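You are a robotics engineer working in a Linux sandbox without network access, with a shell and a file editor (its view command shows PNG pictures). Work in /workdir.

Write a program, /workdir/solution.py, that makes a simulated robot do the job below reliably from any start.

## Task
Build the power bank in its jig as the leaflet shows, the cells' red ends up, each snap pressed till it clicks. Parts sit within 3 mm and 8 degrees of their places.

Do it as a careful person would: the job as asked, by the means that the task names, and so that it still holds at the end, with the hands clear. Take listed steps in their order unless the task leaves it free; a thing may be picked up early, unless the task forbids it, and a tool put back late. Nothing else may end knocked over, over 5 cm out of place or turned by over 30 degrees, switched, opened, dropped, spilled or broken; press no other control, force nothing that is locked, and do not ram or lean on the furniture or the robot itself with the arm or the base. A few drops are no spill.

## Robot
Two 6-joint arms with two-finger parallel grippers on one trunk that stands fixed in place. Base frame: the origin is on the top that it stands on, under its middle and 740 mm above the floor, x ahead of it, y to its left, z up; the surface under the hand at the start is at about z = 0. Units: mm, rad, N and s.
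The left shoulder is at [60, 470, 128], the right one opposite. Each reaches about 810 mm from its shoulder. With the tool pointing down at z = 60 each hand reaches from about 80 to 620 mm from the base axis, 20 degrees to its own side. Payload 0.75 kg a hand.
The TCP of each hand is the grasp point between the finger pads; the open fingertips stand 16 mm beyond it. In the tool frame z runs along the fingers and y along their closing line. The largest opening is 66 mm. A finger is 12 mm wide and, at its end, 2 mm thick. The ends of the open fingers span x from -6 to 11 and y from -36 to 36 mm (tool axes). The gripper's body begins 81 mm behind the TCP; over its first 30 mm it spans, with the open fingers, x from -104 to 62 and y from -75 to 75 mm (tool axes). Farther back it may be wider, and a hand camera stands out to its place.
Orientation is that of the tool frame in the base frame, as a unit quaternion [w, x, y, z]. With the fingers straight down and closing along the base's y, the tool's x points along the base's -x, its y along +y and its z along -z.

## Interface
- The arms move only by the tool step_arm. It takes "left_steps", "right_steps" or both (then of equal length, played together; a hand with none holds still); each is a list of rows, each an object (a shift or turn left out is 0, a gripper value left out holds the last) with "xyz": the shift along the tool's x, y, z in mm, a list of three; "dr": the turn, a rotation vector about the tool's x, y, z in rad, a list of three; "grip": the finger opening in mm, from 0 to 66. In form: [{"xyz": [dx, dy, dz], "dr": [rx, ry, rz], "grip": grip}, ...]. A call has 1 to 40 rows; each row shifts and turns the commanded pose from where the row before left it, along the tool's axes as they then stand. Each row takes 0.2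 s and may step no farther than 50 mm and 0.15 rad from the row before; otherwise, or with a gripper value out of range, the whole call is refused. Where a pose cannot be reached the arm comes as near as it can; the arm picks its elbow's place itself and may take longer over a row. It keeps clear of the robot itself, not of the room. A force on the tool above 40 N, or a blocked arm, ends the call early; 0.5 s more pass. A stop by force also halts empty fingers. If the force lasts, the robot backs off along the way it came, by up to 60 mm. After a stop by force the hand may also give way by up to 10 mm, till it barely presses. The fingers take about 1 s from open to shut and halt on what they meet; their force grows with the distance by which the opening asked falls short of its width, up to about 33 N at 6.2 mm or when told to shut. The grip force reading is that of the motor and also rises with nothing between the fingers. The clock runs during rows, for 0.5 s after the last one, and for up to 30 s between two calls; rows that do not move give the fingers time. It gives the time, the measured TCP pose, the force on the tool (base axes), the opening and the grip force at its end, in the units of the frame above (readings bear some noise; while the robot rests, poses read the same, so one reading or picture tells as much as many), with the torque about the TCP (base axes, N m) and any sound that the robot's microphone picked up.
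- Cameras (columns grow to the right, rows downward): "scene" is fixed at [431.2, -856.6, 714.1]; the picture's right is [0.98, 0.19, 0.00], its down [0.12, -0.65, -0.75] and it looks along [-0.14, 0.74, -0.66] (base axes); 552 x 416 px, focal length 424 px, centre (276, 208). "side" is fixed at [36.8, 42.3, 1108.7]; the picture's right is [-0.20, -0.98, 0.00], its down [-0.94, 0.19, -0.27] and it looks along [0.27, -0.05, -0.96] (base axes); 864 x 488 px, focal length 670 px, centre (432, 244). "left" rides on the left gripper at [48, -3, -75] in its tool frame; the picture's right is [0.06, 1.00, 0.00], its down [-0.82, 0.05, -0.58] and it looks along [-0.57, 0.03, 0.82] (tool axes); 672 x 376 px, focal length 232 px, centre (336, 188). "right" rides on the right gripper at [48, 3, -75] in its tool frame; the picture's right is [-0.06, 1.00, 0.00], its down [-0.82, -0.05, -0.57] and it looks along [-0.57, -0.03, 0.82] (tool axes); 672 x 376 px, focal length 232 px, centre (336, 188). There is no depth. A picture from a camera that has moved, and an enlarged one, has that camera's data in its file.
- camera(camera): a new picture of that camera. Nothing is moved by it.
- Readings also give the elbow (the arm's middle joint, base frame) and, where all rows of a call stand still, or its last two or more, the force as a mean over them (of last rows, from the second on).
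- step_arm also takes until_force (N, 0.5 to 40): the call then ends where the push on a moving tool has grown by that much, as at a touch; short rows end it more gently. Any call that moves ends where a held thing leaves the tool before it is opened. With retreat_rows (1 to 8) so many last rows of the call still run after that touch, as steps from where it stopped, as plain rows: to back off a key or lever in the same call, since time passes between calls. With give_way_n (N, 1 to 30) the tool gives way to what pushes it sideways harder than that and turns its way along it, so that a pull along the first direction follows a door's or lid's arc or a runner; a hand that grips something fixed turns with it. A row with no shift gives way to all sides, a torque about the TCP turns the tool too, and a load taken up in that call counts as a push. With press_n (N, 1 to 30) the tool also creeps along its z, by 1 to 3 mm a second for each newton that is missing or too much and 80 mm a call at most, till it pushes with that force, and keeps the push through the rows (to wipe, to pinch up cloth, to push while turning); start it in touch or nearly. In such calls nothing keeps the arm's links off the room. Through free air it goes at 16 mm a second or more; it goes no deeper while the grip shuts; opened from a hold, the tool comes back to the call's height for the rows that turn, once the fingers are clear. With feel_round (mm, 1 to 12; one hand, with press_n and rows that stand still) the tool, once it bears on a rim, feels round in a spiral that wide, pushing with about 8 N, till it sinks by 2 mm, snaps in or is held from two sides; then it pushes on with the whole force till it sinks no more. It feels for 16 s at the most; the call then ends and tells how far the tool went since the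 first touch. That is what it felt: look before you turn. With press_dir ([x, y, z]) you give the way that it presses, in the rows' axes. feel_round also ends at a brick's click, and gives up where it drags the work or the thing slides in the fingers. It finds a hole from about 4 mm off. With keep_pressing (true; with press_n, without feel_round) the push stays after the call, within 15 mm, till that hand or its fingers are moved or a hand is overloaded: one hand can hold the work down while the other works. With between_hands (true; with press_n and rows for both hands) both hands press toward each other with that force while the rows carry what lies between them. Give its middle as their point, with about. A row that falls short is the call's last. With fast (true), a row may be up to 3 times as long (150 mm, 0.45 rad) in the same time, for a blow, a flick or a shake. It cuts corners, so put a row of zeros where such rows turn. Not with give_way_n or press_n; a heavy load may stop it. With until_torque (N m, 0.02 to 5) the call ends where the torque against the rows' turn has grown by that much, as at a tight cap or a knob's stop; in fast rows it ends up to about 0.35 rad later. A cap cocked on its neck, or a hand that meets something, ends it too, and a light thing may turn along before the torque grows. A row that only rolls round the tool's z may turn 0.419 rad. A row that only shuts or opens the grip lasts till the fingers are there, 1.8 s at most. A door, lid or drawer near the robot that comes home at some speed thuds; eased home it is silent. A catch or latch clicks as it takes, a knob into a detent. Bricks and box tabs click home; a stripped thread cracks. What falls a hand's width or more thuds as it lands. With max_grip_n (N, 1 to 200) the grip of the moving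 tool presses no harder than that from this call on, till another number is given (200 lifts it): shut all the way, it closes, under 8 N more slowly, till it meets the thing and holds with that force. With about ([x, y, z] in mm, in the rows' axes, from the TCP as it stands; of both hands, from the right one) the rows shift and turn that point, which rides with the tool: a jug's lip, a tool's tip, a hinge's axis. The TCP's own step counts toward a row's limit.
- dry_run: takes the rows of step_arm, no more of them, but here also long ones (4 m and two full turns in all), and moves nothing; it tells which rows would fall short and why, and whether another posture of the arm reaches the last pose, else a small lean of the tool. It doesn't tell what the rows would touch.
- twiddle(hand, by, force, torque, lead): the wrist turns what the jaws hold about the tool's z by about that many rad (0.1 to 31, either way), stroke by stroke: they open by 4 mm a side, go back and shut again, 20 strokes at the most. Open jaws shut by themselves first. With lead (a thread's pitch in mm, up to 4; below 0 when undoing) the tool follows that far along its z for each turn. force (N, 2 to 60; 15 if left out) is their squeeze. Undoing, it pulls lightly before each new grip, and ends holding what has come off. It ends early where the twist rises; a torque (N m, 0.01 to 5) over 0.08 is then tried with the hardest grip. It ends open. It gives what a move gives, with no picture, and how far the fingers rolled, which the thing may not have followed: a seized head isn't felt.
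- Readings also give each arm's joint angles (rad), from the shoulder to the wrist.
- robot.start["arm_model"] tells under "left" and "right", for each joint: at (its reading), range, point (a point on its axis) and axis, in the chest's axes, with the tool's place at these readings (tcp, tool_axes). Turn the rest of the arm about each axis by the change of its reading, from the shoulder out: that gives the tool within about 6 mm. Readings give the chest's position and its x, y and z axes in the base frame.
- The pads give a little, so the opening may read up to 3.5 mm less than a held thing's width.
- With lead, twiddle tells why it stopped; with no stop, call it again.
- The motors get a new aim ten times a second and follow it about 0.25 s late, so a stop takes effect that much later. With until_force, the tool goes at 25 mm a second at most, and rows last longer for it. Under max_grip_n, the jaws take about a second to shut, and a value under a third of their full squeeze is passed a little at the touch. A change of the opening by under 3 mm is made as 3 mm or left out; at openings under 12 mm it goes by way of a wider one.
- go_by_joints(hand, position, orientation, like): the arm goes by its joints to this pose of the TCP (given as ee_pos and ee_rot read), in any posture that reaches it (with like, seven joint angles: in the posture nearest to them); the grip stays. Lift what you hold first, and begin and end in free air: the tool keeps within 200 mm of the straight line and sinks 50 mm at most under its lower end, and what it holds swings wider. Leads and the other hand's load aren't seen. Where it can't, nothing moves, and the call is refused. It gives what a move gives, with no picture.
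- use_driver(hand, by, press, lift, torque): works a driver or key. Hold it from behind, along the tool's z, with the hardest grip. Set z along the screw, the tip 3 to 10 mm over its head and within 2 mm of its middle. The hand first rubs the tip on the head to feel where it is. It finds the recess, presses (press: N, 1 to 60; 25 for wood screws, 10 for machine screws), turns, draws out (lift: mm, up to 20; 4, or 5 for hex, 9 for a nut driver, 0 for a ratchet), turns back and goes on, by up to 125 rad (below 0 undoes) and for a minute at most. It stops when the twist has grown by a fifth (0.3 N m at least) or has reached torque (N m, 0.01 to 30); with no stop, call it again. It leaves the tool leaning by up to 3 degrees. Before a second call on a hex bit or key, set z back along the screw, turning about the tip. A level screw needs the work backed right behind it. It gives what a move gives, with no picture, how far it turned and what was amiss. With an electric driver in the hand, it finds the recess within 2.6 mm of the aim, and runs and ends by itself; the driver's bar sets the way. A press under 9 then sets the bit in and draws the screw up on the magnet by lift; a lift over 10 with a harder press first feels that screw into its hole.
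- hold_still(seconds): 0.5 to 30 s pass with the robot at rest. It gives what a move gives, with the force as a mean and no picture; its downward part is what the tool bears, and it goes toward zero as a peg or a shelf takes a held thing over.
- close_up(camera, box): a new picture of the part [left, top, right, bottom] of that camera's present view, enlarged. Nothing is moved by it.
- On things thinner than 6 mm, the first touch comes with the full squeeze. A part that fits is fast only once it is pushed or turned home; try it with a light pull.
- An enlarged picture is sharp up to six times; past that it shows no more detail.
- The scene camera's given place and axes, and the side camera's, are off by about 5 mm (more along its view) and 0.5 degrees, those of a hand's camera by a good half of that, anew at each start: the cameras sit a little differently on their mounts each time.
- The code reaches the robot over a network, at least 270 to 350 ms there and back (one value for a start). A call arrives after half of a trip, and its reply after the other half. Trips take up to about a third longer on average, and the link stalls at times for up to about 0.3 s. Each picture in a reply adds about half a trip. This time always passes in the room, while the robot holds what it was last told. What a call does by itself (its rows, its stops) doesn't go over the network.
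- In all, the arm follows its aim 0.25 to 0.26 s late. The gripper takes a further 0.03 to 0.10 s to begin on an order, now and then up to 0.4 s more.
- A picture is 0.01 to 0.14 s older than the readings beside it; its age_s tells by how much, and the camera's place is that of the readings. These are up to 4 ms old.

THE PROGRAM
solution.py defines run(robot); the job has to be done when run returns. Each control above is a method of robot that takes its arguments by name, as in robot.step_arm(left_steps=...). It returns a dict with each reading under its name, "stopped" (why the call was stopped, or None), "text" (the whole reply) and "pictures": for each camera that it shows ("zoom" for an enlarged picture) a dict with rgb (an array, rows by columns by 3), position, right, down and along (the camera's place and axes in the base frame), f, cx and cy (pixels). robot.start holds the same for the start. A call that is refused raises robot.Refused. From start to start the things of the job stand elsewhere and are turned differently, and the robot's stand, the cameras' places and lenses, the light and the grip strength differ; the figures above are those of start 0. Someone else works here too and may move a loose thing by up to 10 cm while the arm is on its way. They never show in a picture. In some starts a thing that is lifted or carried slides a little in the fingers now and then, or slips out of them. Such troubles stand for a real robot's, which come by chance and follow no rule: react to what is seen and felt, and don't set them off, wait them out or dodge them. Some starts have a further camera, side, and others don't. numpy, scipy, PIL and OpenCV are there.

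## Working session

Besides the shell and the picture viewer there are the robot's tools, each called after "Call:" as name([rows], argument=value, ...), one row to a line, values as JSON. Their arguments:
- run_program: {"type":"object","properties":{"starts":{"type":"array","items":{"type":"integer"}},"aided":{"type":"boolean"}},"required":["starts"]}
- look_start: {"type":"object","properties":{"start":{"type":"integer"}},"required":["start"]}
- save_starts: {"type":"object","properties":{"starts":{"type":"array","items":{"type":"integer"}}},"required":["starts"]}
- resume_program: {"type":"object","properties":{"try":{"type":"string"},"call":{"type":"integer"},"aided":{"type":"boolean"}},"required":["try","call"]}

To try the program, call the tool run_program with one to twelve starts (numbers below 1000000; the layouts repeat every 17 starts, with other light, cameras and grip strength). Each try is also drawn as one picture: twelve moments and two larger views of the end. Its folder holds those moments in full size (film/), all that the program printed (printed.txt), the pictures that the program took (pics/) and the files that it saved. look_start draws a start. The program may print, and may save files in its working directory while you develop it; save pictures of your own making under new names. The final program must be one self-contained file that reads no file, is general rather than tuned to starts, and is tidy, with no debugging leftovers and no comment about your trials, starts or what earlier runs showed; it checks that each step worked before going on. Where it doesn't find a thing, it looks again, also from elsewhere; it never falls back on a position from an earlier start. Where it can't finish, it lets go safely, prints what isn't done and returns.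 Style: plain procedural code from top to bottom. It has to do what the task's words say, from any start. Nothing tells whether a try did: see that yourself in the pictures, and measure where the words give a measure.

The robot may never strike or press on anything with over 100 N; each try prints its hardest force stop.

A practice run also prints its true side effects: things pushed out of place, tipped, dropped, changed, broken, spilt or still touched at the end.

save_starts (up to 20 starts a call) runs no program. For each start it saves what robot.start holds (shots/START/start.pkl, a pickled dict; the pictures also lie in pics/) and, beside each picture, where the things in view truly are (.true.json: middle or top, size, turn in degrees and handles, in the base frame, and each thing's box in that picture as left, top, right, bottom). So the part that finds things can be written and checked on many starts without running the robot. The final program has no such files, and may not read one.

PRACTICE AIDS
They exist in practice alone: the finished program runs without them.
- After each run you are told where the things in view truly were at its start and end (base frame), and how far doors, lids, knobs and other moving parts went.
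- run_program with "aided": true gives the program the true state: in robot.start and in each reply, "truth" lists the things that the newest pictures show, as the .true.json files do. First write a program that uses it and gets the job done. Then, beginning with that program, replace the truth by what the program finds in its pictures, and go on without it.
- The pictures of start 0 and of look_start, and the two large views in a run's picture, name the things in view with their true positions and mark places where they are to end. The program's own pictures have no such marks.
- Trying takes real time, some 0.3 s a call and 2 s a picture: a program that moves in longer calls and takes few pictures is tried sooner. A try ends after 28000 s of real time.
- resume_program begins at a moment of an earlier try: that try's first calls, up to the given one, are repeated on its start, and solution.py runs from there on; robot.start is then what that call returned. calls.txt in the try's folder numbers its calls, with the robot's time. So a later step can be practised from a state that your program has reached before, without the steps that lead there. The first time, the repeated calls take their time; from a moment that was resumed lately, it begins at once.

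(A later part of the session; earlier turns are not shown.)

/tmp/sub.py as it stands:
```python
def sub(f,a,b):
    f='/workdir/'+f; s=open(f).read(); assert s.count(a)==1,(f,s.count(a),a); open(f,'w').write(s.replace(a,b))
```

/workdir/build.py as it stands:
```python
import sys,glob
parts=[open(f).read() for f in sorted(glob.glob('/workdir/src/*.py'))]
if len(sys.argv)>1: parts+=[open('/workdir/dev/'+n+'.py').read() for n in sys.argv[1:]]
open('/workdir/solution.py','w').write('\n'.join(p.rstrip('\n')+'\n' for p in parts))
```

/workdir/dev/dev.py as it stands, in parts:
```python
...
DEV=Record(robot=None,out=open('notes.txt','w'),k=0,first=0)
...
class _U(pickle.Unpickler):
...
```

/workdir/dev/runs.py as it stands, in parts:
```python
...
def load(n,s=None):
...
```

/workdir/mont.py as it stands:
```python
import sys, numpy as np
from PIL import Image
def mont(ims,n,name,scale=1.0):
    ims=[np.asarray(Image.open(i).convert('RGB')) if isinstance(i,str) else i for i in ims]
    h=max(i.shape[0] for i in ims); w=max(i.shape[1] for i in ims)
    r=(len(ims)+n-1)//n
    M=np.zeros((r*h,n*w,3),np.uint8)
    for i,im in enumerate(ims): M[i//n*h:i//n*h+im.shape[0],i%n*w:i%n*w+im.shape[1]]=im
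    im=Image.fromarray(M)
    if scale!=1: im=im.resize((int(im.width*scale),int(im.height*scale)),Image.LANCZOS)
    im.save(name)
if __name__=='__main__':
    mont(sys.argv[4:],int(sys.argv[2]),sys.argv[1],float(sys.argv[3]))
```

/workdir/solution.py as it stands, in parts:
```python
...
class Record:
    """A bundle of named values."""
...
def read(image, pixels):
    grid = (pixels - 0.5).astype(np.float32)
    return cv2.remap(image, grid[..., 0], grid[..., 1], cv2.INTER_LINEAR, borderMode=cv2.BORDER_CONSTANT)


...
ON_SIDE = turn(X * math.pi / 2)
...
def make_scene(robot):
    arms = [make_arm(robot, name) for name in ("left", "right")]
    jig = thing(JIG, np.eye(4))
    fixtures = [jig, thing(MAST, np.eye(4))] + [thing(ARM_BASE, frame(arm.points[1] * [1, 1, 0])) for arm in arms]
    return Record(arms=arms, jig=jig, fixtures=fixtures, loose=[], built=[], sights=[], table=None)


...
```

```bash
cd /workdir && cat src/70_handle.py src/80_job.py dev/dev.py dev/m1.py dev/sub.py
```

```text
# ---------------------------------------------------------------- taking parts and setting them down

def surroundings(item, margin):
    return np.vstack([corners_of(item) + margin * np.array([x, y, 0]) for x, y in CORNERS])


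def sight_part(view, item, others, reach, prior):
    """Corrects the pose of a part from a picture; gives the fit."""
    spins = item.shape.repeats == ROUND and abs(item.pose[2, 2]) > 0.9
    yaws = [0] if spins or reach < 5 else np.array([-8, -4, 0, 4, 8]) * DEG
    result = judge(view, item, others, reach, yaws, prior)
    note("sight", item.shape.name, result.score, result.quality, difference(result.pose, item.pose), view=view, items=[thing(item.shape, result.pose)])
    if result.score < 0.35:
        raise Setback("the %s is not where it was" % item.shape.name)
    result = fit([view], thing(item.shape, result.pose), others, prior, 1.2, item.pose)
    item.pose = result.pose
    return result


def grip_doubt(arm, pose, slide):
    """The covariance of a pose for a held part that may have slid so far between the pads, and turned there."""
    tool, wobble = tool_of(arm), 1.0 if arm.width > 5 else slide
    carry = np.kron(np.eye(2), tool[:3, :3])
    carry[:3, 3:] = np.cross(np.eye(3), pose[:3, 3] - apply(tool, GRIP_POINT)).T @ tool[:3, :3]
    return carry @ np.diag(np.r_[slide / 2, 0.6, slide / 2, np.array([wobble, slide, wobble]) * DEG] ** 2) @ carry.T


def sight_held(scene, arm, points=np.empty((0, 3))):
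    """Finds how the held part sits in the hand; gives the picture, which shows the given points too."""
    item, others, best = arm.held, obstacles(scene), None
    item.pose = tool_of(arm) @ arm.in_hand
    view = look(arm, np.vstack([surroundings(item, 8), points]))
    for twist, slide in ((0, 3), (0, 10), (15, 10), (-15, 10), (30, 10), (-30, 10)):
        pose = view.tool @ frame(GRIP_POINT, turn(Y * twist * DEG)) @ frame(-GRIP_POINT) @ arm.in_hand
        result = fit([view], thing(item.shape, pose), others, grip_doubt(arm, pose, slide), slide)
        result = fit([view], thing(item.shape, result.pose), others, grip_doubt(arm, pose, slide), 1.2, pose)
        if best is None or result.quality > best.quality + 0.1:
            best = result
        if best.quality > 0.7:
            break
    note("held", item.shape.name, best.quality, best.support, difference(inverse(view.tool) @ best.pose, arm.in_hand), view=view, items=[thing(item.shape, best.pose)])
    if best.quality < 0.4:
        raise Setback("the %s is not to be made out in the hand" % item.shape.name)
    item.pose, arm.in_hand = best.pose, inverse(view.tool) @ best.pose
    view.fingers = view.fingers + [thing(item.shape, item.pose)]
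    return view


def take(scene, plan):
    """Picks a loose part up, looking at it on the way in."""
    arm, hold, item = plan.arm, plan.hold, plan.site.item
    planned, spin, others = middle_of(item), inverse(item.pose) @ plan.pose, neighbours(item, obstacles(scene))
    travel(scene, arm, reach_for(arm, backed(plan.pose @ hold.pose, STANDOFF), plan.joints))
    arm.span = plan.opening
    set_grip(arm, arm.span)
    prior = spread(10, 4, 2, 8)
    for reach, distance in ((14, 24), (3, 0)):
        prior = sight_part(look(arm, surroundings(item, reach + 6)), item, others, reach, prior).covariance
        prior = prior + np.diag(spread(0.4, 0.4, 0.2, 0.2) ** 2)
        if norm((middle_of(item) - planned)[:2]) > 8:
            raise Setback("the %s has been moved" % item.shape.name)
        tool = item.pose @ spin @ hold.pose
        move_to(arm, backed(tool, distance))
        trim(arm, backed(tool, distance), TIP, 1.0 if distance == 0 else 2.0, 1.2 if distance == 0 else 4)
    set_grip(arm, 0)
    note("gripped", arm.opening, hold.width, miss_of(arm, tool, TIP))
    if not max(hold.width - 4, 0.3) < arm.opening < hold.width + 2:
        raise Setback("the fingers did not close on the %s" % item.shape.name)
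    arm.held, arm.width, arm.hold = item, hold.width, Record(width=hold.width, cost=0.0)
    arm.in_hand = frame(Y * (apply(inverse(tool_of(arm)) @ tool, TIP)[1] * -1)) @ inverse(tool_of(arm)) @ item.pose @ spin
    move_to(arm, raised(tool_of(arm), 22), stride=10)
    sight_held(scene, arm)


def let_go(arm):
    """Opens the fingers and draws them back along their own length."""
    arm.held = None
    set_grip(arm, arm.span)
    move_to(arm, backed(tool_of(arm), 45))


def tool_for(arm, pose, height=0.0):
    """The pose of the tool that puts the held part so high over the given pose."""
    return raised(pose, height) @ inverse(arm.in_hand)


def set_down(scene, plan):
    """Stands the held part on the table."""
    arm, item = plan.arm, plan.arm.held
    travel(scene, arm, reach_for(arm, tool_for(arm, plan.pose, plan.site.rise), plan.joints))
    sight_held(scene, arm)
    move_to(arm, tool_for(arm, plan.pose, 10))
    sight_held(scene, arm)
    foot = apply(inverse(tool_for(arm, plan.pose)), apply(plan.pose, item.shape.middle) * [1, 1, 0])
    move_to(arm, over(arm, tool_for(arm, plan.pose), foot, 5), stride=5)
    sink(arm, foot, miss_of(arm, tool_for(arm, plan.pose), foot)[2] + 2.5)
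    press(arm, foot, [7])
    note("set down", miss_of(arm, tool_for(arm, plan.pose), foot), arm.reply[arm.name + "_force"])
    item.pose = frame(miss_of(arm, tool_for(arm, plan.pose), foot) * [1, 1, 0]) @ plan.pose
    arm.span = plan.opening
    let_go(arm)


# ---------------------------------------------------------------- putting parts in their seats

def locate_base(scene, step, views, jig, reach):
    """Where the jig would lie for the arm that took these pictures, judged by what the step's part goes onto."""
    standing = [scene.jig] + scene.built
    work, pose = joined(standing, scene.jig.pose), jig
    for span in (reach, 1.5):
        pose = fit(views, thing(work, pose), [], spread(reach / 2, reach / 2, 0.5, 0.5), span, jig).pose
    base = joined([item for item in standing if item.shape is step.base], scene.jig.pose)
    others = [thing(item.shape, pose @ inverse(scene.jig.pose) @ item.pose) for item in standing if item.shape is not step.base]
    result = fit(views, thing(base, pose), others, spread(0.8, 0.5, 0.15, 1), 2.5)
    result = fit(views, thing(base, result.pose), others, spread(0.8, 0.5, 0.15, 1), 1.2, pose)
    note("base", result.quality, result.support, difference(pose, jig), difference(result.pose, pose), view=views[-1], items=[thing(base, result.pose)])
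    return result.pose


def pass_gate(scene, arm, step, seat, gate, views, jig):
    """Lowers the held part past the height at which it meets the rest; gives the pose of the jig as last seen."""
    for _ in range(5):
        move_to(arm, over(arm, tool_for(arm, jig @ seat, gate), arm.in_hand[:3, 3], 4.5), stride=6)
        jig = locate_base(scene, step, views + [sight_held(scene, arm, corners_of(scene.jig))], jig, 2)
        aim, foot = tool_for(arm, jig @ seat, gate), arm.in_hand[:3, 3]
        trim(arm, over(arm, aim, foot, 4.5), foot, 0.5, 2)
        note("over", miss_of(arm, aim, foot), arm.reply[arm.name + "_force"])
        sink(arm, foot, miss_of(arm, aim, foot)[2] + min(4, gate + 1))
        note("sunk", miss_of(arm, aim, foot), arm.reply[arm.name + "_force"], arm.reply.get("heard"))
        if gate < 4 and (norm(miss_of(arm, aim, foot)[:2]) < 1 or arm.snaps):
            return jig
        if gate > 4 and miss_of(arm, aim, foot)[2] > -2:
            sink(arm, foot, 4)
            note("sunk more", miss_of(arm, aim, foot), arm.reply[arm.name + "_force"], arm.reply.get("heard"))
        if gate > 4 and miss_of(arm, aim, foot)[2] < -2:
            return jig
        move_to(arm, tool_for(arm, jig @ seat, gate + 12))
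    raise Setback("the %s does not go in" % arm.held.shape.name)


def misfit(scene, arm, step, item, seat, jig):
    """Looks at a part that was let go at its seat; gives how far it is off."""
    item.pose = jig @ seat
    view = look(arm, np.vstack([corners_of(scene.jig), surroundings(item, 8)]))
    view.fingers = view.fingers + [item]
    jig = locate_base(scene, step, [view], jig, 2.5)
    view = look(arm, surroundings(item, 12))
    others = [thing(other.shape, jig @ inverse(scene.jig.pose) @ other.pose) for other in scene.built + [scene.jig]]
    result = fit([view], thing(item.shape, jig @ seat), others, spread(2, 6, 3, 3), 6)
    result = fit([view], thing(item.shape, result.pose), others, spread(2, 6, 3, 3), 1.5, jig @ seat)
    note("seated", result.quality, difference(inverse(jig) @ result.pose, seat), view=view, items=[thing(item.shape, result.pose)])
    item.pose = result.pose
    if result.quality < 0.4:
        raise Setback("the %s is not to be seen in its seat" % item.shape.name)
    return difference(inverse(jig) @ result.pose, seat)


def press_home(scene, arm, item, spot):
    """Presses on a spot of a part with the shut fingertips."""
    site = make_site(KNOB, frame(apply(item.pose, spot) + 3 * Z), obstacles(scene), gaps=(0,))
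    plans = [plan for plan in (best_stance(arm, hold, site) for hold in FINGERTIP_HOLDS) if plan]
    if not plans:
        raise Setback("no way to press on the " + item.shape.name)
    plan = min(plans, key=lambda plan: plan.cost)
    tool = plan.pose @ plan.hold.pose
    travel(scene, arm, reach_for(arm, raised(tool, 25), plan.joints))
    sight_part(look(arm, surroundings(item, 10)), item, neighbours(item, obstacles(scene)), 4, spread(2, 1.5, 1, 1))
    set_grip(arm, 0)
    tip = TIP + X * HALF_TIP * np.clip(-8 * tool[2, 0], -1, 1)
    tool = frame(apply(item.pose, spot) - apply(tool, tip)) @ tool
    move_to(arm, over(arm, tool, tip, 5), stride=8)
    trim(arm, over(arm, tool, tip, 5), tip, 1.2, 3)
    sink(arm, tip, miss_of(arm, tool, tip)[2] + 2)
    note("touch", miss_of(arm, tool, tip), arm.reply[arm.name + "_force"])
    if not arm.snaps:
        press(arm, tip, (12, 20, 27, 33, 38, 46, 55))
    move_to(arm, raised(tool_of(arm), 30), stride=10)
    set_grip(arm, 66)


def put_in(scene, plan, step):
    """Brings the held part into its seat and makes sure that it sits there."""
    arm, item, jig = plan.arm, plan.arm.held, scene.jig.pose
    seat, arm.span, arm.snaps, views = inverse(jig) @ plan.pose, plan.opening, 0, []
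    travel(scene, arm, reach_for(arm, tool_for(arm, plan.pose, step.rise), plan.joints))
    for side in SIDES if item.shape.radius > 36 else ():
        above = tool_for(arm, plan.pose, step.rise)
        aside = frame(side * 45 * unit(above[:3, 1] * [1, 1, 0])) @ above
        joints = joints_for(arm, aside, plan.joints)
        if joints is not None and clearance(carried_points(arm, joints), obstacles(scene)) > 6:
            move_to(arm, aside)
            views.append(sight_held(scene, arm, corners_of(scene.jig)))
    move_to(arm, tool_for(arm, plan.pose, step.rise))
    views.append(sight_held(scene, arm, corners_of(scene.jig)))
    jig = locate_base(scene, step, views, jig, 5)
    for gate in step.gates:
        move_to(arm, tool_for(arm, jig @ seat, gate + 12), stride=10)
        jig = pass_gate(scene, arm, step, seat, gate, views, jig)
    if step.gates[-1] > 4:
        move_to(arm, tool_for(arm, jig @ seat, plan.drop - 1), stride=4, free=False)
    note("down", miss_of(arm, tool_for(arm, jig @ seat), arm.in_hand[:3, 3]), arm.reply[arm.name + "_force"])
    if plan.drop == 0 and not arm.snaps:
        press(arm, arm.in_hand[:3, 3], step.forces)
    note("pressed", miss_of(arm, tool_for(arm, jig @ seat), arm.in_hand[:3, 3]), arm.snaps)
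    let_go(arm)
    off = misfit(scene, arm, step, item, seat, jig)
    if step.snap is not None and not arm.snaps:
        press_home(scene, arm, item, step.snap)
        off = misfit(scene, arm, step, item, seat, jig)
        note("snaps", arm.snaps)
    if norm(off[:2]) > 2.8 or abs(off[2]) > 3 or norm(off[3:]) > 5 * DEG:
        raise Setback("the %s does not sit in its seat" % item.shape.name)
    scene.loose.remove(item)
    item.pose = scene.jig.pose @ seat
    scene.built.append(item)

# ---------------------------------------------------------------- the job

def step_of(model, base, place, gates, rise, drops=(0,), forces=(12,), snap=None):
    """A part, the part that it goes onto, and its place on the jig.

    Heights over that place: gates, where it meets the rest; rise, where it is clear; drops, where it may be let go.
    forces press it in while it is held; snap is where a fingertip presses a part that has to click.
    """
    return Record(model=model, base=base, seat=flat(*place), gates=gates, rise=rise, drops=drops, forces=forces, snap=snap)


FIRM = (10, 16, 22)
STEPS = [step_of(LOWER, JIG, (0, 0, 10), (11,), 40, snap=(0, 0, 26)),
         *[step_of(CELL, LOWER, (x, y, 10), (26,), 80, (0, 4, 8, 11, 14, 17, 20), (7,)) for x, y in SOCKETS],
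         step_of(UPPER, CELL, (0, 0, 63), (12,), 40, snap=(0, 0, 15)),
         step_of(PLATE, UPPER, (0, 0, 78), (7,), 35, (0, 1, 2, 3, 4), snap=(0, 0, 3)),
         step_of(CIRCUIT, PLATE, (0, 0, 81.4), (2,), 30, forces=FIRM, snap=(5, 1, 2.2)),
         step_of(EMITTER, CIRCUIT, (19, -12, 83.6), (2,), 30, forces=FIRM, snap=(0, 0, 11)),
         step_of(DISPLAY, CIRCUIT, (13, 7, 83.6), (2,), 30, forces=FIRM, snap=(0, 0, 11)),
         step_of(SLEEVE, JIG, (0, 0, 16), (68, 5.5), 100, forces=FIRM, snap=(0, 27.6, 84)),
         step_of(CAP, SLEEVE, (0, 0, 93), (7,), 35, (0, 1, 2, 3), FIRM, snap=(0, 0, 15)),
         step_of(KNOB, CAP, (36, 0, 108), (2,), 30, (0, 1), FIRM, snap=(0, 0, 7))]


def make_scene(robot):
    arms = [make_arm(robot, name) for name in ("left", "right")]
    jig = thing(JIG, np.eye(4))
    fixtures = [jig, thing(MAST, np.eye(4))] + [thing(ARM_BASE, frame(arm.points[1] * [1, 1, 0])) for arm in arms]
    return Record(arms=arms, jig=jig, fixtures=fixtures, loose=[], built=[], sights=[], table=None, shunned=[])


def holder_of(scene):
    return next((arm for arm in scene.arms if arm.held is not None), None)


def next_move(scene, step):
    """The stances for the next move of a step's part: where to take it (None if it is held) and where to put it."""
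    model, holder, things = step.model, holder_of(scene), obstacles(scene)
    options = [(arm, GRASPS[model]) for arm in scene.arms]
    target = make_site(model, scene.jig.pose @ step.seat, things, step.rise, step.drops, (2.5,), -1.0 if holder else 0.3)
    if holder:
        holder.hold.pose = inverse(holder.in_hand)
        options, sources = [(holder, [holder.hold])] + options, [make_site(model, holder.held.pose, [])]
    else:
        sources = [make_site(model, item.pose, things, item=item) for item in scene.loose if item.shape is model]
    cost, *move = best_route(options, sources, [], target, scene.shunned)
    if cost > 2 * MOVE_COST + 8:
        cost, *move = best_route(options, sources, stopovers(scene, model, things), target, scene.shunned)
    if cost == math.inf:
        raise Setback("no way to move the " + model.name)
    note("plan", model.name, move[1].arm.name, cost, "seat" if move[1].site is target else move[1].pose[:3, 3], [round(math.acos(-(m.pose @ m.hold.pose)[2, 2]) / DEG) for m in move if m], move[1].drop, round(time.process_time()))
    return move[0], move[1], move[1].site is target


def install(scene, step):
    for _ in range(6):
        if holder_of(scene) is None:
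            take(scene, next_move(scene, step)[0])
        _, plan, final = next_move(scene, step)
        if final:
            return put_in(scene, plan, step)
        set_down(scene, plan)
# ---- dev harness
import sys,pickle,time,os,traceback,io; sys.path.insert(0,'/workdir/dev')
import base
np.set_printoptions(precision=1,suppress=True,linewidth=200)
DEV=Record(robot=None,out=open('notes.txt','w'),k=0,first=0)
def _fmt(a):
    if isinstance(a,(float,np.floating)): return '%.2f'%a
    if isinstance(a,np.ndarray) and a.shape==(6,): a=np.r_[a[:3],a[3:]/DEG]
    return str(a)
def note(*a,view=None,items=()):
    tag=''
    if view is not None:
        DEV.k+=1; tag=' #%d'%DEV.k; os.makedirs('v',exist_ok=True)
        v=Record(**{**vars(view),'rgb':view.rgb.astype(np.float32),'slopes':{}}); im=(255*(v.rgb/255)**.75).astype(np.uint8)
        for it in items:
            e=expected_edges(v,it,[o for o in items if o is not it],most=500)
            if e is None: continue
            sp=max(2.5,.6/pixel_size(v,it)); off,cl=match_edges(v,e,it.pose,sp)
            for u,o,c in zip(project(v,apply(it.pose,e.points)),off,cl):
                cv2.circle(im,(int((u[0]-.5)*8),int((u[1]-.5)*8)),8,(0,255,255) if c>.2 and abs(o)<.6*sp else (255,0,255),-1,8,3)
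        cv2.imwrite('v/%d.jpg'%DEV.k,im[...,::-1])
        pickle.dump(dict(jpg=cv2.imencode('.png',view.rgb)[1],pose=view.pose,f=view.f,centre=view.centre,tool=view.tool,opening=view.opening,items=[(getattr(i.shape,'name',None),i.pose) for i in items]),open('v/%d.pkl'%DEV.k,'wb'))
    print('%d'%(len(DEV.robot.log)-1+DEV.first),*[_fmt(x) for x in a],end=tag+'\n',file=DEV.out,flush=True)
_SHARED={n:v for n,v in list(globals().items()) if isinstance(v,Record) and hasattr(v,'solids')}
class _P(pickle.Pickler):
    def persistent_id(s,o):
        if o is DEV.robot: return ('robot',)
        if isinstance(o,Record):
            for n,v in _SHARED.items():
                if v is o: return ('shape',n)
    def reducer_override(s,o):
        return (_rec,(),vars(o)) if type(o) is Record else NotImplemented
def _rec(): return Record()
import types; _m=types.ModuleType('devrec'); _m._rec=_rec; _rec.__module__='devrec'; sys.modules['devrec']=_m
class _U(pickle.Unpickler):
    def persistent_load(s,p): return DEV.robot if p[0]=='robot' else _SHARED[p[1]]
def checkpoint(scene,k):
    key='%.1f_%.1f_%.1f'%(*scene.arms[0].reply['left_ee_pos'][:1],*scene.arms[0].reply['right_ee_pos'][:2])
    last=[r for n,kw,r in DEV.robot.log if 'left_ee_pos' in r][-1]; n=len(DEV.robot.log)-1+DEV.first
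    os.makedirs('/workdir/ck',exist_ok=True)
    _P(open('/workdir/ck/%s.pkl'%_key(last),'wb')).dump((scene,k,n)); note('=== checkpoint step',k,'call',n,'t',last['t'],'cpu',round(time.process_time()))
def _key(r): return '_'.join('%.2f'%x for x in r['left_joint angles'][:2]+r['right_joint angles'][:2]+[r['chest axes'][0][1]*0])+'_%d'%r['t']
def restore(robot):
    f='/workdir/ck/%s.pkl'%_key(robot.start)
    if robot.start['t']>1:
        if not os.path.exists(f):
            import glob; c=glob.glob(f.rsplit('_',1)[0]+'_*.pkl'); f=min(c,key=lambda g:abs(int(g.rsplit('_',1)[1][:-4])-robot.start['t']))
        scene,k,DEV.first=_U(open(f,'rb')).load(); return scene,k
def run(robot):
    DEV.robot=robot=base.Log(robot); t0=time.time()
    try: main(robot)
    except Exception: traceback.print_exc(file=DEV.out); print(traceback.format_exc()[-300:])
    finally: robot.save(); DEV.out.flush(); print('wall',round(time.time()-t0),'cpu',round(time.process_time()))
def main(robot):
    got=restore(robot)
    if got: scene,first=got
    else:
        scene=make_scene(robot); survey(scene); first=0
        note('found',[(i.shape.name[:5],round(float(i.score),2)) for i in scene.loose+scene.fixtures[4:]])
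    for k in range(first,len(STEPS)):
        play(scene.arms[0],[{}]); checkpoint(scene,k)
        install(scene,STEPS[k])
def sub(f,a,b):
    f='/workdir/'+f; s=open(f).read(); assert s.count(a)==1,(f,s.count(a),a); open(f,'w').write(s.replace(a,b))
```

```bash
cd /workdir && cat dev/base.py dev/runs.py dev/vis.py dev/pv.py dev/s0.py; ls; ls ck; ls runs* 2>/dev/null | head -50
```

```text
import numpy as np, pickle, math, time
from scipy.spatial.transform import Rotation as Rot
def q2R(q): return Rot.from_quat([q[1],q[2],q[3],q[0]]).as_matrix()
def R2q(R):
    q=Rot.from_matrix(R).as_quat(); return [float(q[3]),float(q[0]),float(q[1]),float(q[2])]
def rv(v): return Rot.from_rotvec(v).as_matrix()
def lg(R): return Rot.from_matrix(R).as_rotvec()
def T(R=None,p=(0,0,0)):
    M=np.eye(4)
    if R is not None: M[:3,:3]=R
    M[:3,3]=p; return M
def inv(M):
    return T(M[:3,:3].T,-M[:3,:3].T@M[:3,3])
DOWN=np.diag([-1.,1,-1])
def Rz(a): return rv([0,0,a])
def Rx(a): return rv([a,0,0])
def Ry(a): return rv([0,a,0])
D=math.pi/180
class Log:
    def __init__(s,robot):
        s.tag=None; s.robot=robot; s.start=robot.start; s.Refused=robot.Refused; s.log=[('start',{},s.strip(robot.start))]; s.tag=None
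    def strip(s,r):
        r=dict(r); r['pictures']={k:{a:b for a,b in v.items() if a!='rgb'} for k,v in r.get('pictures',{}).items()}; r['tag']=getattr(s,'tag',None); r['wall']=time.time(); return r
    def __getattr__(s,n):
        def f(**k):
            r=getattr(s.robot,n)(**k); s.log.append((n,k,s.strip(r))); return r
        return f
    def save(s): pickle.dump(s.log,open('log.pkl','wb'))
def pose(r,h): return T(q2R(r[h+'_ee_rot']),r[h+'_ee_pos'])
def rows_to(A,B,step=35,turn=0.12,n=None):
    w=lg(A[:3,:3].T@B[:3,:3]); d=B[:3,3]-A[:3,3]
    n=n or max(1,math.ceil(np.linalg.norm(d)/step),math.ceil(np.linalg.norm(w)/turn))
    return [{"xyz":((A[:3,:3]@rv(w*i/n)).T@d/n).tolist(),"dr":(w/n).tolist()} for i in range(n)]
class Arm:
    def __init__(s,robot,h): s.r=robot; s.h=h; s.cmd=pose(robot.start,h); s.last=robot.start
    def go(s,B,still=1,grip=None,step=35,**k):
        rows=rows_to(s.cmd,B,step)+[{} for _ in range(still)]
        if grip is not None: rows[0]['grip']=grip
        s.last=s.r.step_arm(**{s.h+'_steps':rows},**k); s.cmd=B.copy(); return s.last
    def pose(s): return pose(s.last,s.h)
IDX=[0,1,3,4,5,6]
class Kin:
    def __init__(s,start,h):
        m=start['arm_model'][h]; C=T(np.array(start['chest axes']).T,start['chest position']); C=T(None,[0,0,128.])
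        s.q0=np.array(m['at'])[IDX]; s.ax=np.array(m['axis'])[IDX]; s.ax/=np.linalg.norm(s.ax,axis=1)[:,None]
        s.pt=np.array(m['point'])[IDX]+C[:3,3]; s.rng=np.array(m['range'])[IDX]
        s.M=C@T(Rot.from_matrix(np.array(m['tool_axes']).T).as_matrix(),m['tcp'])
    def fk(s,q,jac=False):
        A=np.eye(4); ax=[];pt=[]
        for a,p,d in zip(s.ax,s.pt,q-s.q0):
            ax.append(A[:3,:3]@a); pt.append(A[:3,:3]@p+A[:3,3])
            R=rv(a*d); A=A@T(R,p-R@p)
        A=A@s.M
        if not jac: return A
        ax=np.array(ax);pt=np.array(pt)
        return A,np.vstack([np.cross(ax,A[:3,3]-pt).T,ax.T])
    def ik(s,B,q):
        q=np.array(q,float)
        for i in range(50):
            A,J=s.fk(q,True); e=np.r_[B[:3,3]-A[:3,3],lg(B[:3,:3]@A[:3,:3].T)]
            d=np.linalg.solve(J,e); m=abs(d).max(); q+=d*min(1,0.3/max(m,1e-9))
            if m<1e-6:break
        return q
def joints(r,h): return np.array(r[h+'_joint angles'])[IDX]
def campose(p): return T(np.array([p['right'],p['down'],p['along']]).T,p['position'])
def proj(p,X,C=None):
    C=campose(p) if C is None else C
    Y=(np.asarray(X,float)-C[:3,3])@C[:3,:3]
    return Y[...,:2]/Y[...,2:]*p['f']+[p['cx'],p['cy']]
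def zoom_at(robot,cam,p,X,rad,C=None,size=None):
    C=campose(p) if C is None else C
    W,H=2*p['cx'],2*p['cy']
    u=proj(p,X,C); d=((np.asarray(X,float)-C[:3,3])@C[:3,:3])[2]
    h=min(max(rad*p['f']/d,H/12),H/2); w=h*W/H
    u=np.clip(u,[w,h],[W-w,H-h])
    return robot.close_up(camera=cam,box=[int(round(u[0]-w)),int(round(u[1]-h)),int(round(u[0]+w)),int(round(u[1]+h))])
def hand_eye(start,h): return inv(pose(start,h))@campose(start['pictures'][h])
import pickle,glob,json,os,numpy as np,sys
from PIL import Image
sys.path.insert(0,'/workdir')
from mont import mont
FILES={}
def load(n,s=None):
    d=glob.glob(f'/workdir/runs/{n:03d}_*' if s is None else f'/workdir/runs/{n:03d}_start{s}')[0]
    L=pickle.load(open(d+'/log.pkl','rb'))
    fs=sorted(glob.glob(d+'/pics/*.png'),key=lambda f:int(os.path.basename(f).split('_')[0]))
    fs=[f for f in fs if int(os.path.basename(f).split('_')[0])>0]
    idx=[i for i,(n,k,r) in enumerate(L) if i>0 and r['pictures']]
    if len(fs)!=len(idx): print('picture count differs',len(fs),len(idx))
    FILES[d]=dict(zip(idx[::-1],fs[::-1]))
    return d,L
def picf(f):
    p=json.load(open(f[:-4]+'.json')); p={k:(np.array(v) if isinstance(v,list) else v) for k,v in p.items()}
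    p['rgb']=np.asarray(Image.open(f).convert('RGB')); return p
def pic(d,i): return picf(FILES[d][i])
import sys,glob; sys.path.insert(0,'/workdir/dev')
from runs import *
import base
for _f in sorted(glob.glob('/workdir/src/*.py')): exec(compile(open(_f).read(),_f,'exec'))
np.set_printoptions(precision=2,suppress=True,linewidth=200)
def V(p,pose=None): return make_view(p,base.campose(p) if pose is None else pose,np.ones(3))
def draw(view,items,others=(),gamma=.7,scale=1):
    view=Record(**{**vars(view),'rgb':view.rgb.astype(np.float32),'slopes':{}})
    im=(255*(view.rgb/255)**gamma).astype(np.uint8)
    if scale!=1: im=cv2.resize(im,None,fx=scale,fy=scale,interpolation=cv2.INTER_CUBIC)
    for it in items:
        e=expected_edges(view,it,[o for o in list(items)+list(others) if o is not it],most=1500)
        if e is None: continue
        sp=max(2.5,.6/pixel_size(view,it))
        off,cl=match_edges(view,e,it.pose,sp)
        for u,o,c in zip(project(view,apply(it.pose,e.points)),off,cl):
            cv2.circle(im,(int((u[0]*scale-.5)*8),int((u[1]*scale-.5)*8)),6,(0,255,255) if c>.2 and abs(o)<.6*sp else (255,0,255),-1,8,3)
    return im
def geom(model,obs,iters=4,reach=1.5,fixed=()):
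    """obs: list of (view,pose,others). Fits each solid's bounding box."""
    obs=[(Record(**{**vars(v),'rgb':v.rgb.astype(np.float32),'slopes':{}}),p,o) for v,p,o in obs]
    S=list(model.solids); n=len(S); poses=[o[1] for o in obs]
    box0=np.array([np.r_[s.points.min(0),s.points.max(0)] for s in S]); box=box0.copy()
    for it in range(iters):
        cur=[]
        for s,b0,b in zip(S,box0,box):
            lo,hi=b[:3],np.maximum(b[3:],b[:3]+.04)
            if b0[5]-b0[2]<.2: lo=lo.copy(); lo[2]=hi[2]-(b0[5]-b0[2])
            cur.append(solid(lo+(s.points-b0[:3])/(b0[3:]-b0[:3])*(hi-lo),s.colour,1.0))
        m=shape(*cur); sid=np.concatenate([[i]*len(s.samples) for i,s in enumerate(cur)])
        from scipy.spatial import cKDTree
        tree=cKDTree(m.samples[:,:3]); N=6*n+6*len(obs); H=np.zeros((N,N)); g=np.zeros(N)
        for k,(v,_,oth) in enumerate(obs):
            e=expected_edges(v,thing(m,poses[k]),oth,most=4000)
            if e is None: continue
            sp=max(2.5,reach*(1-.7*it/max(iters-1,1))/pixel_size(v,thing(m,poses[k])))
            off,cl=match_edges(v,e,poses[k],sp); Jp=edge_jacobian(v,e,poses[k]); i=sid[tree.query(e.points)[1]]
            pull=Jp[:,:3]@poses[k][:3,:3]; fr=np.clip((e.points-box[i,:3])/np.maximum(box[i,3:]-box[i,:3],1e-3),0,1)
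            fr[(box0[i,5]-box0[i,2])<.2,2]=1
            J=np.zeros((len(i),N)); r=np.arange(len(i))
            for a in range(3): J[r,6*i+a]=pull[:,a]*(1-fr[:,a]); J[r,6*i+3+a]=pull[:,a]*fr[:,a]
            J[:,6*n+6*k:6*n+6*k+6]=Jp; w=e.weight*cl*(cl>.15)/(1+(off/(.6*sp))**2)
            H+=J.T@(J*w[:,None]); g+=J.T@(w*off)
        pr=np.full((n,6),.3)
        for f in fixed: pr[f]=1e5
        H[np.arange(6*n),np.arange(6*n)]+=pr.ravel(); g[:6*n]-=pr.ravel()*(box-box0).ravel(); H+=1e-3*np.eye(N)
        dx=np.linalg.solve(H,g); box+=dx[:6*n].reshape(n,6); poses=[nudge(p,dx[6*n+6*k:6*n+6*k+6]) for k,p in enumerate(poses)]
    sd=np.sqrt(np.diag(np.linalg.inv(H)))[:6*n].reshape(n,6)
    for i,(b,s) in enumerate(zip(box,sd)): print(i,'c %.2f %.2f size %.2f %.2f z %.2f %.2f'%((b[0]+b[3])/2,(b[1]+b[4])/2,b[3]-b[0],b[4]-b[1],b[2],b[5]),' sd',np.round(s,1))
    return m,poses
exec(open('/workdir/dev/vis.py').read())
BY={v.name:v for v in list(globals().values()) if isinstance(v,Record) and hasattr(v,'name')}
def nview(run,k):
    d=glob.glob('/workdir/runs/%s*'%run)[0]; p=pickle.load(open(f'{d}/v/{k}.pkl','rb'))
    v=Record(rgb=cv2.imdecode(p['jpg'],1),pose=p['pose'],f=p['f'],centre=p['centre'],tool=p['tool'],fingers=fingers(p['tool'],p['opening']))
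    return v,[thing(BY.get(n),q) for n,q in p['items']]
def raw(run,k,g=.55): return (255*(nview(run,k)[0].rgb/255)**g).astype(np.uint8)
if __name__=='__main__' and len(sys.argv)>3:
    mont([raw(sys.argv[1],k) for k in sys.argv[3:]],int(sys.argv[2]),'/workdir/view/a.png',1)
def wire(view,item,box=None,k=3,g=.55,others=(),col=(255,0,0)):
    im=(255*(view.rgb/255)**g).astype(np.uint8); x0,y0,x1,y1=box or (0,0,im.shape[1],im.shape[0])
    im=cv2.resize(im[y0:y1,x0:x1],None,fx=k,fy=k,interpolation=cv2.INTER_CUBIC)
    s=item.shape.samples; P=apply(item.pose,np.vstack([s[:,:3]+s[:,3:6]*f for f in (-.25,.25)])); eye=view.pose[:3,3]
    d=cast(eye,unit(P-eye),[item]+list(others))[0]; vis=d>norm(P-eye,axis=1)-.05
    for u in (project(view,P[vis])-[x0,y0])*k-.5: cv2.circle(im,(int(u[0]*8),int(u[1]*8)),8,col,-1,8,3)
    return im
from scipy.spatial import cKDTree
def pfit(make,p0,obs,reaches=(1.0,.7,.5,.4),sd=1.0,pose_sd=None):
    """obs: list of (view,pose,others)"""
    names=list(p0); p=np.array([p0[n] for n in names],float); first=p.copy(); n=len(p)
    obs=[(Record(**{**vars(v),'rgb':v.rgb.astype(np.float32),'slopes':{}}),q,o) for v,q,o in obs]; poses=[o[1] for o in obs]
    for reach in reaches:
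        m=make(**dict(zip(names,p))); S=m.samples; D=[]
        key=lambda S:np.c_[S[:,:3],.05*(S[:,6:9]+S[:,9:])]
        for k in range(n):
            S2=make(**dict(zip(names,p+1e-3*np.eye(n)[k]))).samples; d,j=cKDTree(key(S2)).query(key(S)); D.append((S2[j,:3]-S[:,:3])/1e-3*(d<.01)[:,None])
        D=np.array(D); tree=cKDTree(S[:,:3]); N=n+6*len(obs); H=np.zeros((N,N)); g=np.zeros(N); tot=0
        for k,(v,_,oth) in enumerate(obs):
            e=expected_edges(v,thing(m,poses[k]),oth,most=5000)
            if e is None: continue
            sp=max(2,reach/pixel_size(v,thing(m,poses[k]))); off,cl=match_edges(v,e,poses[k],sp); Jp=edge_jacobian(v,e,poses[k]); i=tree.query(e.points)[1]
            J=np.zeros((len(i),N)); J[:,:n]=np.einsum('knc,nc->nk',D[:,i],Jp[:,:3]@poses[k][:3,:3]); J[:,n+6*k:n+6*k+6]=Jp
            w=e.weight*cl*(cl>.12)/(1+(off/(.5*sp))**2); H+=J.T@(J*w[:,None]); g+=J.T@(w*off); tot+=w.sum()
            H[n+6*k:n+6*k+6,n+6*k:n+6*k+6]+=np.diag(1/(spread(1,1,.5,.5) if pose_sd is None else pose_sd)**2)
        H[range(n),range(n)]+=1/sd**2; g[:n]-=(p-first)/sd**2
        dx=np.linalg.solve(H,g); p+=dx[:n]; poses=[nudge(q,dx[n+6*k:n+6*k+6]) for k,q in enumerate(poses)]
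    s=np.sqrt(np.diag(np.linalg.inv(H)))[:n]
    print(round(tot),', '.join('%s=%.2f(%.2f)'%x for x in zip(names,p,s))); return make(**dict(zip(names,p))),poses
exec(open('/workdir/dev/vis.py').read())
import time
def truth_of(st):
    t=st['truth']; return t['things'] if isinstance(t,dict) else t
def survey_of(n,s):
    d,L=load(n,s); st=L[0][2]; st=dict(st,pictures={h:picf(f'{d}/pics/000_{h}.png') for h in('left','right')})
    A={h:make_arm(Record(start=st),h) for h in('left','right')}; views=[]
    for i,(nm,k,r) in enumerate(L):
        if nm=='close_up':
            a=A[k['camera']]; p=pic(d,i); a.robot.close_up=lambda **k:{'pictures':{'zoom':p}}; views.append(look(a)); views[-1].tag=r['tag']
        elif i:
            for a in A.values(): take_readings(a,r)
    return A,views,truth_of(st)
def calibrated(n,s,verbose=False):
    A,views,tr=survey_of(n,s); t0=time.process_time(); arms=list(A.values())
    for a in arms:
        own=[v for v in views if v.arm is a]; a.told_mount=nudge(a.told_mount,np.mean([difference(inverse(v.read)@v.told,a.told_mount) for v in own],0)); a.mount=a.told_mount
        q=fit_mount(a,own[:4]); a.first_mount=a.mount
    for v in views: place_view(v)
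    t1=time.process_time()
    best=spot_jig([v for v in views if v.tag=='survey'])[0]; note_jig(best); jig=adjust(arms,views,flat(*best.pose[:2,3],0,yaw_of(best.pose))); sc=[best.score]
    t2=time.process_time()
    for v in views:
        if v.tag!='cal': continue
        r=fit_jig(v,jig,25)
        if r.score<.5: r=max([r]+spot_jig([v]),key=lambda r:r.score)
        sc.append(r.score)
        if r.score>.4: note_jig(r); jig=adjust(arms,views,jig)
    if verbose: print(np.round(sc,2),jig[:2,3],round(yaw_of(jig)/DEG,1),np.diff([t0,t1,t2,time.process_time()]))
    return A,views,tr,jig
import os
STARTS=[(10,17),(10,18),(10,19),(11,20),(11,21),(10,22)]+[(11,s) for s in (23,24,25,26,27,28,29,30,31,33)]
def cached(n,s):
    f=f'/tmp/cal_{n}_{s}.pkl'
    if not os.path.exists(f):
        A,views,tr,jig=calibrated(n,s)
        for a in A.values(): a.robot=None
        for v in views: v.fingers=None
        pickle.dump((A,views,tr,jig),open(f,'wb'))
    A,views,tr,jig=pickle.load(open(f,'rb')); A={h:Record(**vars(a)) for h,a in A.items()}; views=[Record(**{**vars(v),'arm':A[v.arm.name]}) for v in views]
    for v in views: place_view(v)
    return A,views,tr,jig
NAMES={'round cell':CELL,'lower cell spacer':LOWER,'upper cell spacer':UPPER,'contact plate':PLATE,'charging circuit':CIRCUIT,'charge display':DISPLAY,'torch emitter':EMITTER,'blue sleeve':SLEEVE,'top cap':CAP,'electronics board':TRAY}
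def true_thing(t):
    m=NAMES[t['name']]; R=turn(Z*t['yaw']*DEG)@turn(X*t['tilt']*DEG)
    return thing(m,frame(t['centre'],R)@frame(-m.middle))
def scene_of(k):
    A,views,tr,jig=cached(*k); M={m.name:m for m in (LEAFLET,CARTON,RACK,TRAY)}
    scene=Record(table=table_outline(views),loose=[],fixtures=[thing(JIG,jig),thing(MAST,np.eye(4))]+[thing(ARM_BASE,frame(a.points[1]*[1,1,0])) for a in A.values()]+[thing(M[n],p) for n,p in pickle.load(open('/tmp/fx%d.pkl'%k[1],'rb'))])
    return A,views,tr,jig,scene
build.py
ck
dev
mont.py
notes.txt
pics
runs
shots
solution.py
src
start0
view
-0.00_-0.52_0.63_-0.20_0.00_168.pkl
-0.00_-0.52_1.02_0.57_0.00_224.pkl
-0.00_-0.54_0.99_0.08_0.00_363.pkl
-0.00_-0.54_1.02_0.15_0.00_409.pkl
-0.00_-0.54_1.04_0.23_0.00_715.pkl
-0.00_-0.54_1.06_0.26_0.00_320.pkl
-0.00_-0.54_1.06_0.28_0.00_782.pkl
-0.00_-0.54_1.09_0.34_0.00_265.pkl
-0.00_-0.54_1.21_0.18_0.00_459.pkl
-0.01_-0.53_0.29_-0.47_0.00_163.pkl
-0.01_-0.54_0.61_-0.60_0.00_171.pkl
-0.01_-0.54_1.20_0.38_0.00_237.pkl
-0.01_-0.54_1.22_0.21_0.00_328.pkl
-0.01_-0.54_1.24_0.43_0.00_282.pkl
-0.01_-0.55_1.16_0.28_0.00_927.pkl
-0.01_-0.55_1.20_0.25_0.00_872.pkl
-0.01_-0.55_1.22_0.33_0.00_785.pkl
-0.01_-0.55_1.22_0.38_0.00_833.pkl
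0.00_-0.53_0.58_-0.59_0.00_173.pkl
0.00_-0.53_1.25_0.23_0.00_363.pkl
0.00_-0.53_1.28_0.42_0.00_309.pkl
0.95_0.37_0.00_-0.53_0.00_374.pkl
0.97_0.39_0.00_-0.53_0.00_275.pkl
0.99_0.41_0.00_-0.53_0.00_332.pkl
1.00_0.47_0.00_-0.53_0.00_420.pkl
1.17_0.50_-0.00_-0.54_0.00_667.pkl
1.17_0.58_0.00_-0.53_0.00_214.pkl
1.18_0.57_0.00_-0.55_0.00_561.pkl
1.23_0.57_0.00_-0.55_0.00_515.pkl
1.24_0.46_0.00_-0.55_0.00_452.pkl
1.25_0.39_0.00_-0.55_0.00_397.pkl
1.25_0.52_0.00_-0.55_0.00_723.pkl
1.28_0.45_-0.00_-0.53_0.00_503.pkl
1.28_0.55_0.00_-0.51_0.00_237.pkl
1.30_0.51_-0.00_-0.54_0.00_557.pkl
1.39_0.33_0.00_-0.55_0.00_610.pkl
1.39_0.44_0.00_-0.55_0.00_661.pkl
1.40_0.54_-0.00_-0.54_0.00_608.pkl
002_start4
003_start4
004_start4
005_start4
006_start4
007_start3
007_start6
008_start3
009_start17
009_start18
009_start19
009_start20
009_start21
009_start22
009_start23
009_start24
009_start25
010_start17
010_start18
010_start19
010_start20
010_start21
010_start22
010_start23
010_start24
010_start25
011_start20
011_start21
011_start23
011_start24
011_start25
011_start26
011_start27
011_start28
011_start29
011_start30
011_start31
011_start33
012_start20
013_start20
014_start20
015_start20
016_start20
017_start20
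018_start17
018_start20
018_start21
018_start24
```

View /workdir/start0/pics/000_side.png

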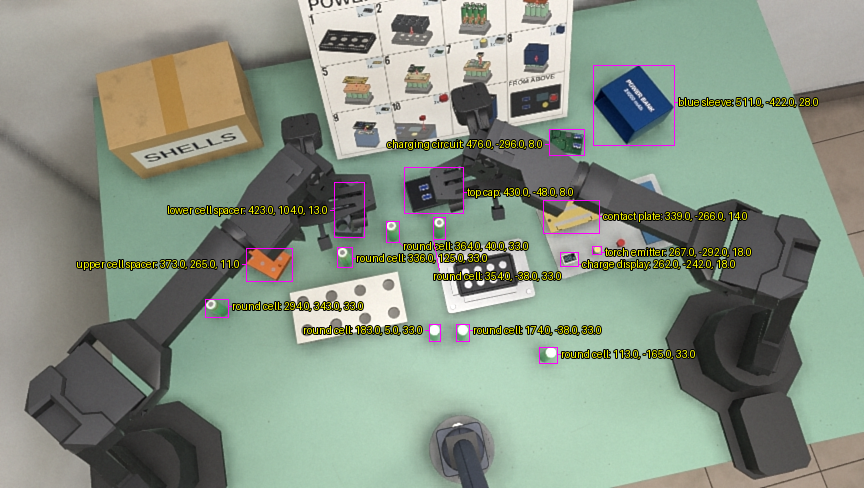

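```bash
cd /workdir && ls view; ls runs/018_start20; tail -60 runs/018_start20/notes.txt
```

```text
a.png
b.png
c.png
sc1.png
sc2.png
sd1.png
sd2.png
sd3.png
calls.txt
film
film.png
log.pkl
notes.txt
pics
printed.txt
solution.py
v
454 seated 0.96 [ 0.1 -0.1  0.2 -0.1  0.5  0. ] #154
455 === checkpoint step 13 call 455 t 872.00 cpu 85
455 plan charge display right 7.51 0.00 0 42
458 sight charge display 0.83 0.90 [ 0.7  0.5  0.2 -0.1 -0.5  0.2] #155
459   trim [-0.5 -1.   1.1]
460   trim [-1.6  1.   0.5]
461   trim [0.  0.9 0.4]
461 miss [0.6 0.9 0.4]
462 sight charge display 0.80 0.88 [-0.1 -0.3  0.2 -0.2 -0.3 -0. ] #156
463   trim [-1.4  1.1 -0.8]
464   trim [ 0.6 -1.2 -1.4]
465   trim [-0.4 -0.4  1.1]
465 miss [-0.4  0.2  1. ]
466 gripped 22.90 24 [-0.9  0.4  1.1]
468 held charge display 0.91 116.49 [ 0.1 -0.1 -0.   0.3 -1.3  0.1] #157
471 held charge display 0.86 110.69 [ 0.1  0.   0.2 -0.1  1.1 -0. ] #158
471 jig 0.76 69.30 [-0.2 -0.7  0.2  0.4 -0.3  0. ] [0.1 0.2 0.3 0.2 0.1 0.2] #159
473 held charge display 0.89 110.11 [ 0.1 -0.  -0.1  0.2  0.2  0.1] #160
473 jig 0.77 135.57 [ 0.1  0.2 -0.2  0.1 -0.1 -0.1] [0.1 0.2 0.3 0.2 0.1 0.1] #161
473 jig 0.77 135.57 [ 0.1  0.2 -0.2  0.1 -0.1 -0.1] [0.1 0.2 0.3 0.2 0.1 0.1] #162
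473   trim [ 1.1 -0.7 -0.2]
474   trim [-1.8  0.1  0.1]
475   trim [-1.   0.   0.9]
476   trim [-0.4  0.7  1.1]
477   trim [ 0.1 -0.7  1.3]
477 over [ 0.  -0.2  5.8] [1.3, 3.1, 0.6]
478 sunk [-0.1 -0.5 -1.4] [-1.1, -1.5, 4.1] []
479 sunk more [ 0.2 -0.5 -1.6] [-3.1, -5.7, 3.0] []
479 down [ 0.2 -0.5  0.4] [-3.1, -5.7, 3.0] []
480 press 5 [-0.2 -0.6 -0.5] [-3.0, -5.3, 7.9] ['heard: snap']
482 released []
484 jig 0.78 70.89 [-0.1  0.3 -0.7  0.4  0.1  0. ] [0.1 0.1 0.2 0.1 0.1 0.1] #163
485 seated 0.98 [ 0.2 -0.  -0.  -0.4 -0.8 -0. ] #164
486 === checkpoint step 14 call 486 t 927.30 cpu 87
486 plan sleeve right 13.78 45.00 0 19.50
489 sight sleeve 0.52 0.72 [-0.4 -0.5  3.2  0.1  0.2 -0.1] #165
490   trim [ 3.3 -2.6 -2.3]
491   trim [-2.2  0.6 -1.6]
492   trim [ 0.2  0.4 -1.2]
492 miss [ 0.1 -0.2 -1.4]
493 sight sleeve 0.51 0.69 [ 0.3 -0.3 -0.3  0.1  0.  -0. ] #166
494   trim [ 1.6 -0.1 -0.1]
495   trim [ 0.4 -1.4 -2.5]
496   trim [-0.8 -0.2  0.5]
496 miss [-0.1  0.8  0.5]
497 gripped 1.30 1.50 [-0.1  0.8  0.5]
499 held sleeve 0.32 63.57 [-1.4 -0.3  0.4  1.  -1.2 -0.8] #167
Traceback (most recent call last):
  File "solution.py", line 1640, in run
    try: main(robot)
         ~~~~^^^^^^^
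  File "solution.py", line 1652, in main
    install(scene,STEPS[k])
    ~~~~~~~^^^^^^^^^^^^^^^^
  File "solution.py", line 1587, in install
    take(scene, item, move.take)
    ~~~~^^^^^^^^^^^^^^^^^^^^^^^^
  File "solution.py", line 1460, in take
    raise Setback("the %s is not in the hand" % item.shape.name)
<run_path>.Setback: the sleeve is not in the hand
```

```bash
cd /workdir
python3 - <<'E'
exec(open('/workdir/dev/sub.py').read())
sub('dev/dev.py',"scene,k,DEV.first=_U(open(f,'rb')).load(); return scene,k","""scene,k,DEV.first=_U(open(f,'rb')).load(); fresh=make_scene(Record(start=dict(robot.start,arm_model=None))) if 0 else None
        for o,d in [(scene,dict(shunned=[]))]+[(a,dict(hold=None,width=0.,span=66.,snaps=0)) for a in scene.arms]:
            for n,v in d.items(): vars(o).setdefault(n,v)
        return scene,k""")
E
python3 build.py dev m1; python3 -c "import ast;ast.parse(open('solution.py').read())"; python3 -m pyflakes solution.py 2>&1 | head -20
```

```text
python3.13: No module named pyflakes
```

Call:
resume_program(try="018_start20", call=486, aided=true)

```text
start 20: the program ran to its end; ended at 1008 s after 43 calls; force stops 1, the hardest at 46 N; side effects: none; picture: runs/019_start20/film.png
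truly, at the start (base frame, mm): round cell middle [74.0, -43.0, 33.0], turned -25.0 degrees; round cell middle [285.0, 246.0, 33.0], turned -76.0 degrees; round cell middle [343.0, 215.0, 33.0], turned 156.0 degrees; round cell middle [410.0, 284.0, 33.0], turned -147.0 degrees; round cell middle [342.0, 145.0, 33.0], turned -58.0 degrees; round cell middle [75.0, 280.0, 33.0], turned -18.0 degrees; round cell middle [86.0, 150.0, 33.0], turned 118.0 degrees; round cell middle [107.0, -123.0, 33.0], turned 145.0 degrees; lower cell spacer middle [325.0, -37.0, 13.0], turned 104.0 degrees; upper cell spacer middle [300.0, 371.0, 11.0], turned 117.0 degrees; contact plate middle [266.0, -216.0, 14.0], turned -90.0 degrees; charging circuit middle [125.0, -200.0, 8.0], turned 29.0 degrees; charge display middle [192.0, -184.0, 18.0], turned -90.0 degrees; torch emitter middle [192.0, -234.0, 18.0], turned -90.0 degrees; blue sleeve middle [413.0, -410.0, 28.0], turned 31.0 degrees; top cap middle [361.0, -160.0, 8.0], turned -101.0 degrees
truly, at the end (base frame, mm): round cell middle [205.0, -40.0, 42.0], turned -34.0 degrees; round cell middle [226.0, -62.0, 42.0], turned -79.0 degrees; round cell middle [226.0, -19.0, 42.0], turned -147.0 degrees; round cell middle [204.0, -62.0, 42.0], turned 146.0 degrees; round cell middle [205.0, -83.0, 42.0], turned -101.0 degrees; round cell middle [226.0, -83.0, 42.0], turned 146.0 degrees; round cell middle [226.0, -40.0, 42.0], turned 90.0 degrees; round cell middle [205.0, -19.0, 42.0], turned 146.0 degrees; lower cell spacer middle [216.0, -51.0, 23.0], turned 90.0 degrees; upper cell spacer middle [215.0, -51.0, 74.0], turned 90.0 degrees; contact plate middle [215.0, -51.0, 80.0], turned -90.0 degrees; charging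 circuit middle [215.0, -51.0, 89.0], turned -90.0 degrees; charge display middle [222.0, -64.0, 89.0], turned -90.0 degrees; torch emitter middle [203.0, -70.0, 89.0], turned -105.0 degrees; blue sleeve middle [216.0, -51.0, 59.0], turned -90.0 degrees; top cap middle [361.0, -160.0, 8.0], turned -101.0 degrees
ead(2, 1.5, 1, 1))
    ~~~~~~~~~~^^^^^^^^^^^^^^^^^^^^^^^^^^^^^^^^^^^^^^^^^^^^^^^^^^^^^^^^^^^^^^^^^^^^^^^^^^^^^^^^^^^^^^^^^^^^^^^^^^^^^^
  File "solution.py", line 1504, in sight_part
    raise Setback("the %s is not where it was" % item.shape.name)
<run_path>.Setback: the sleeve is not where it was

wall 96 cpu 5
```

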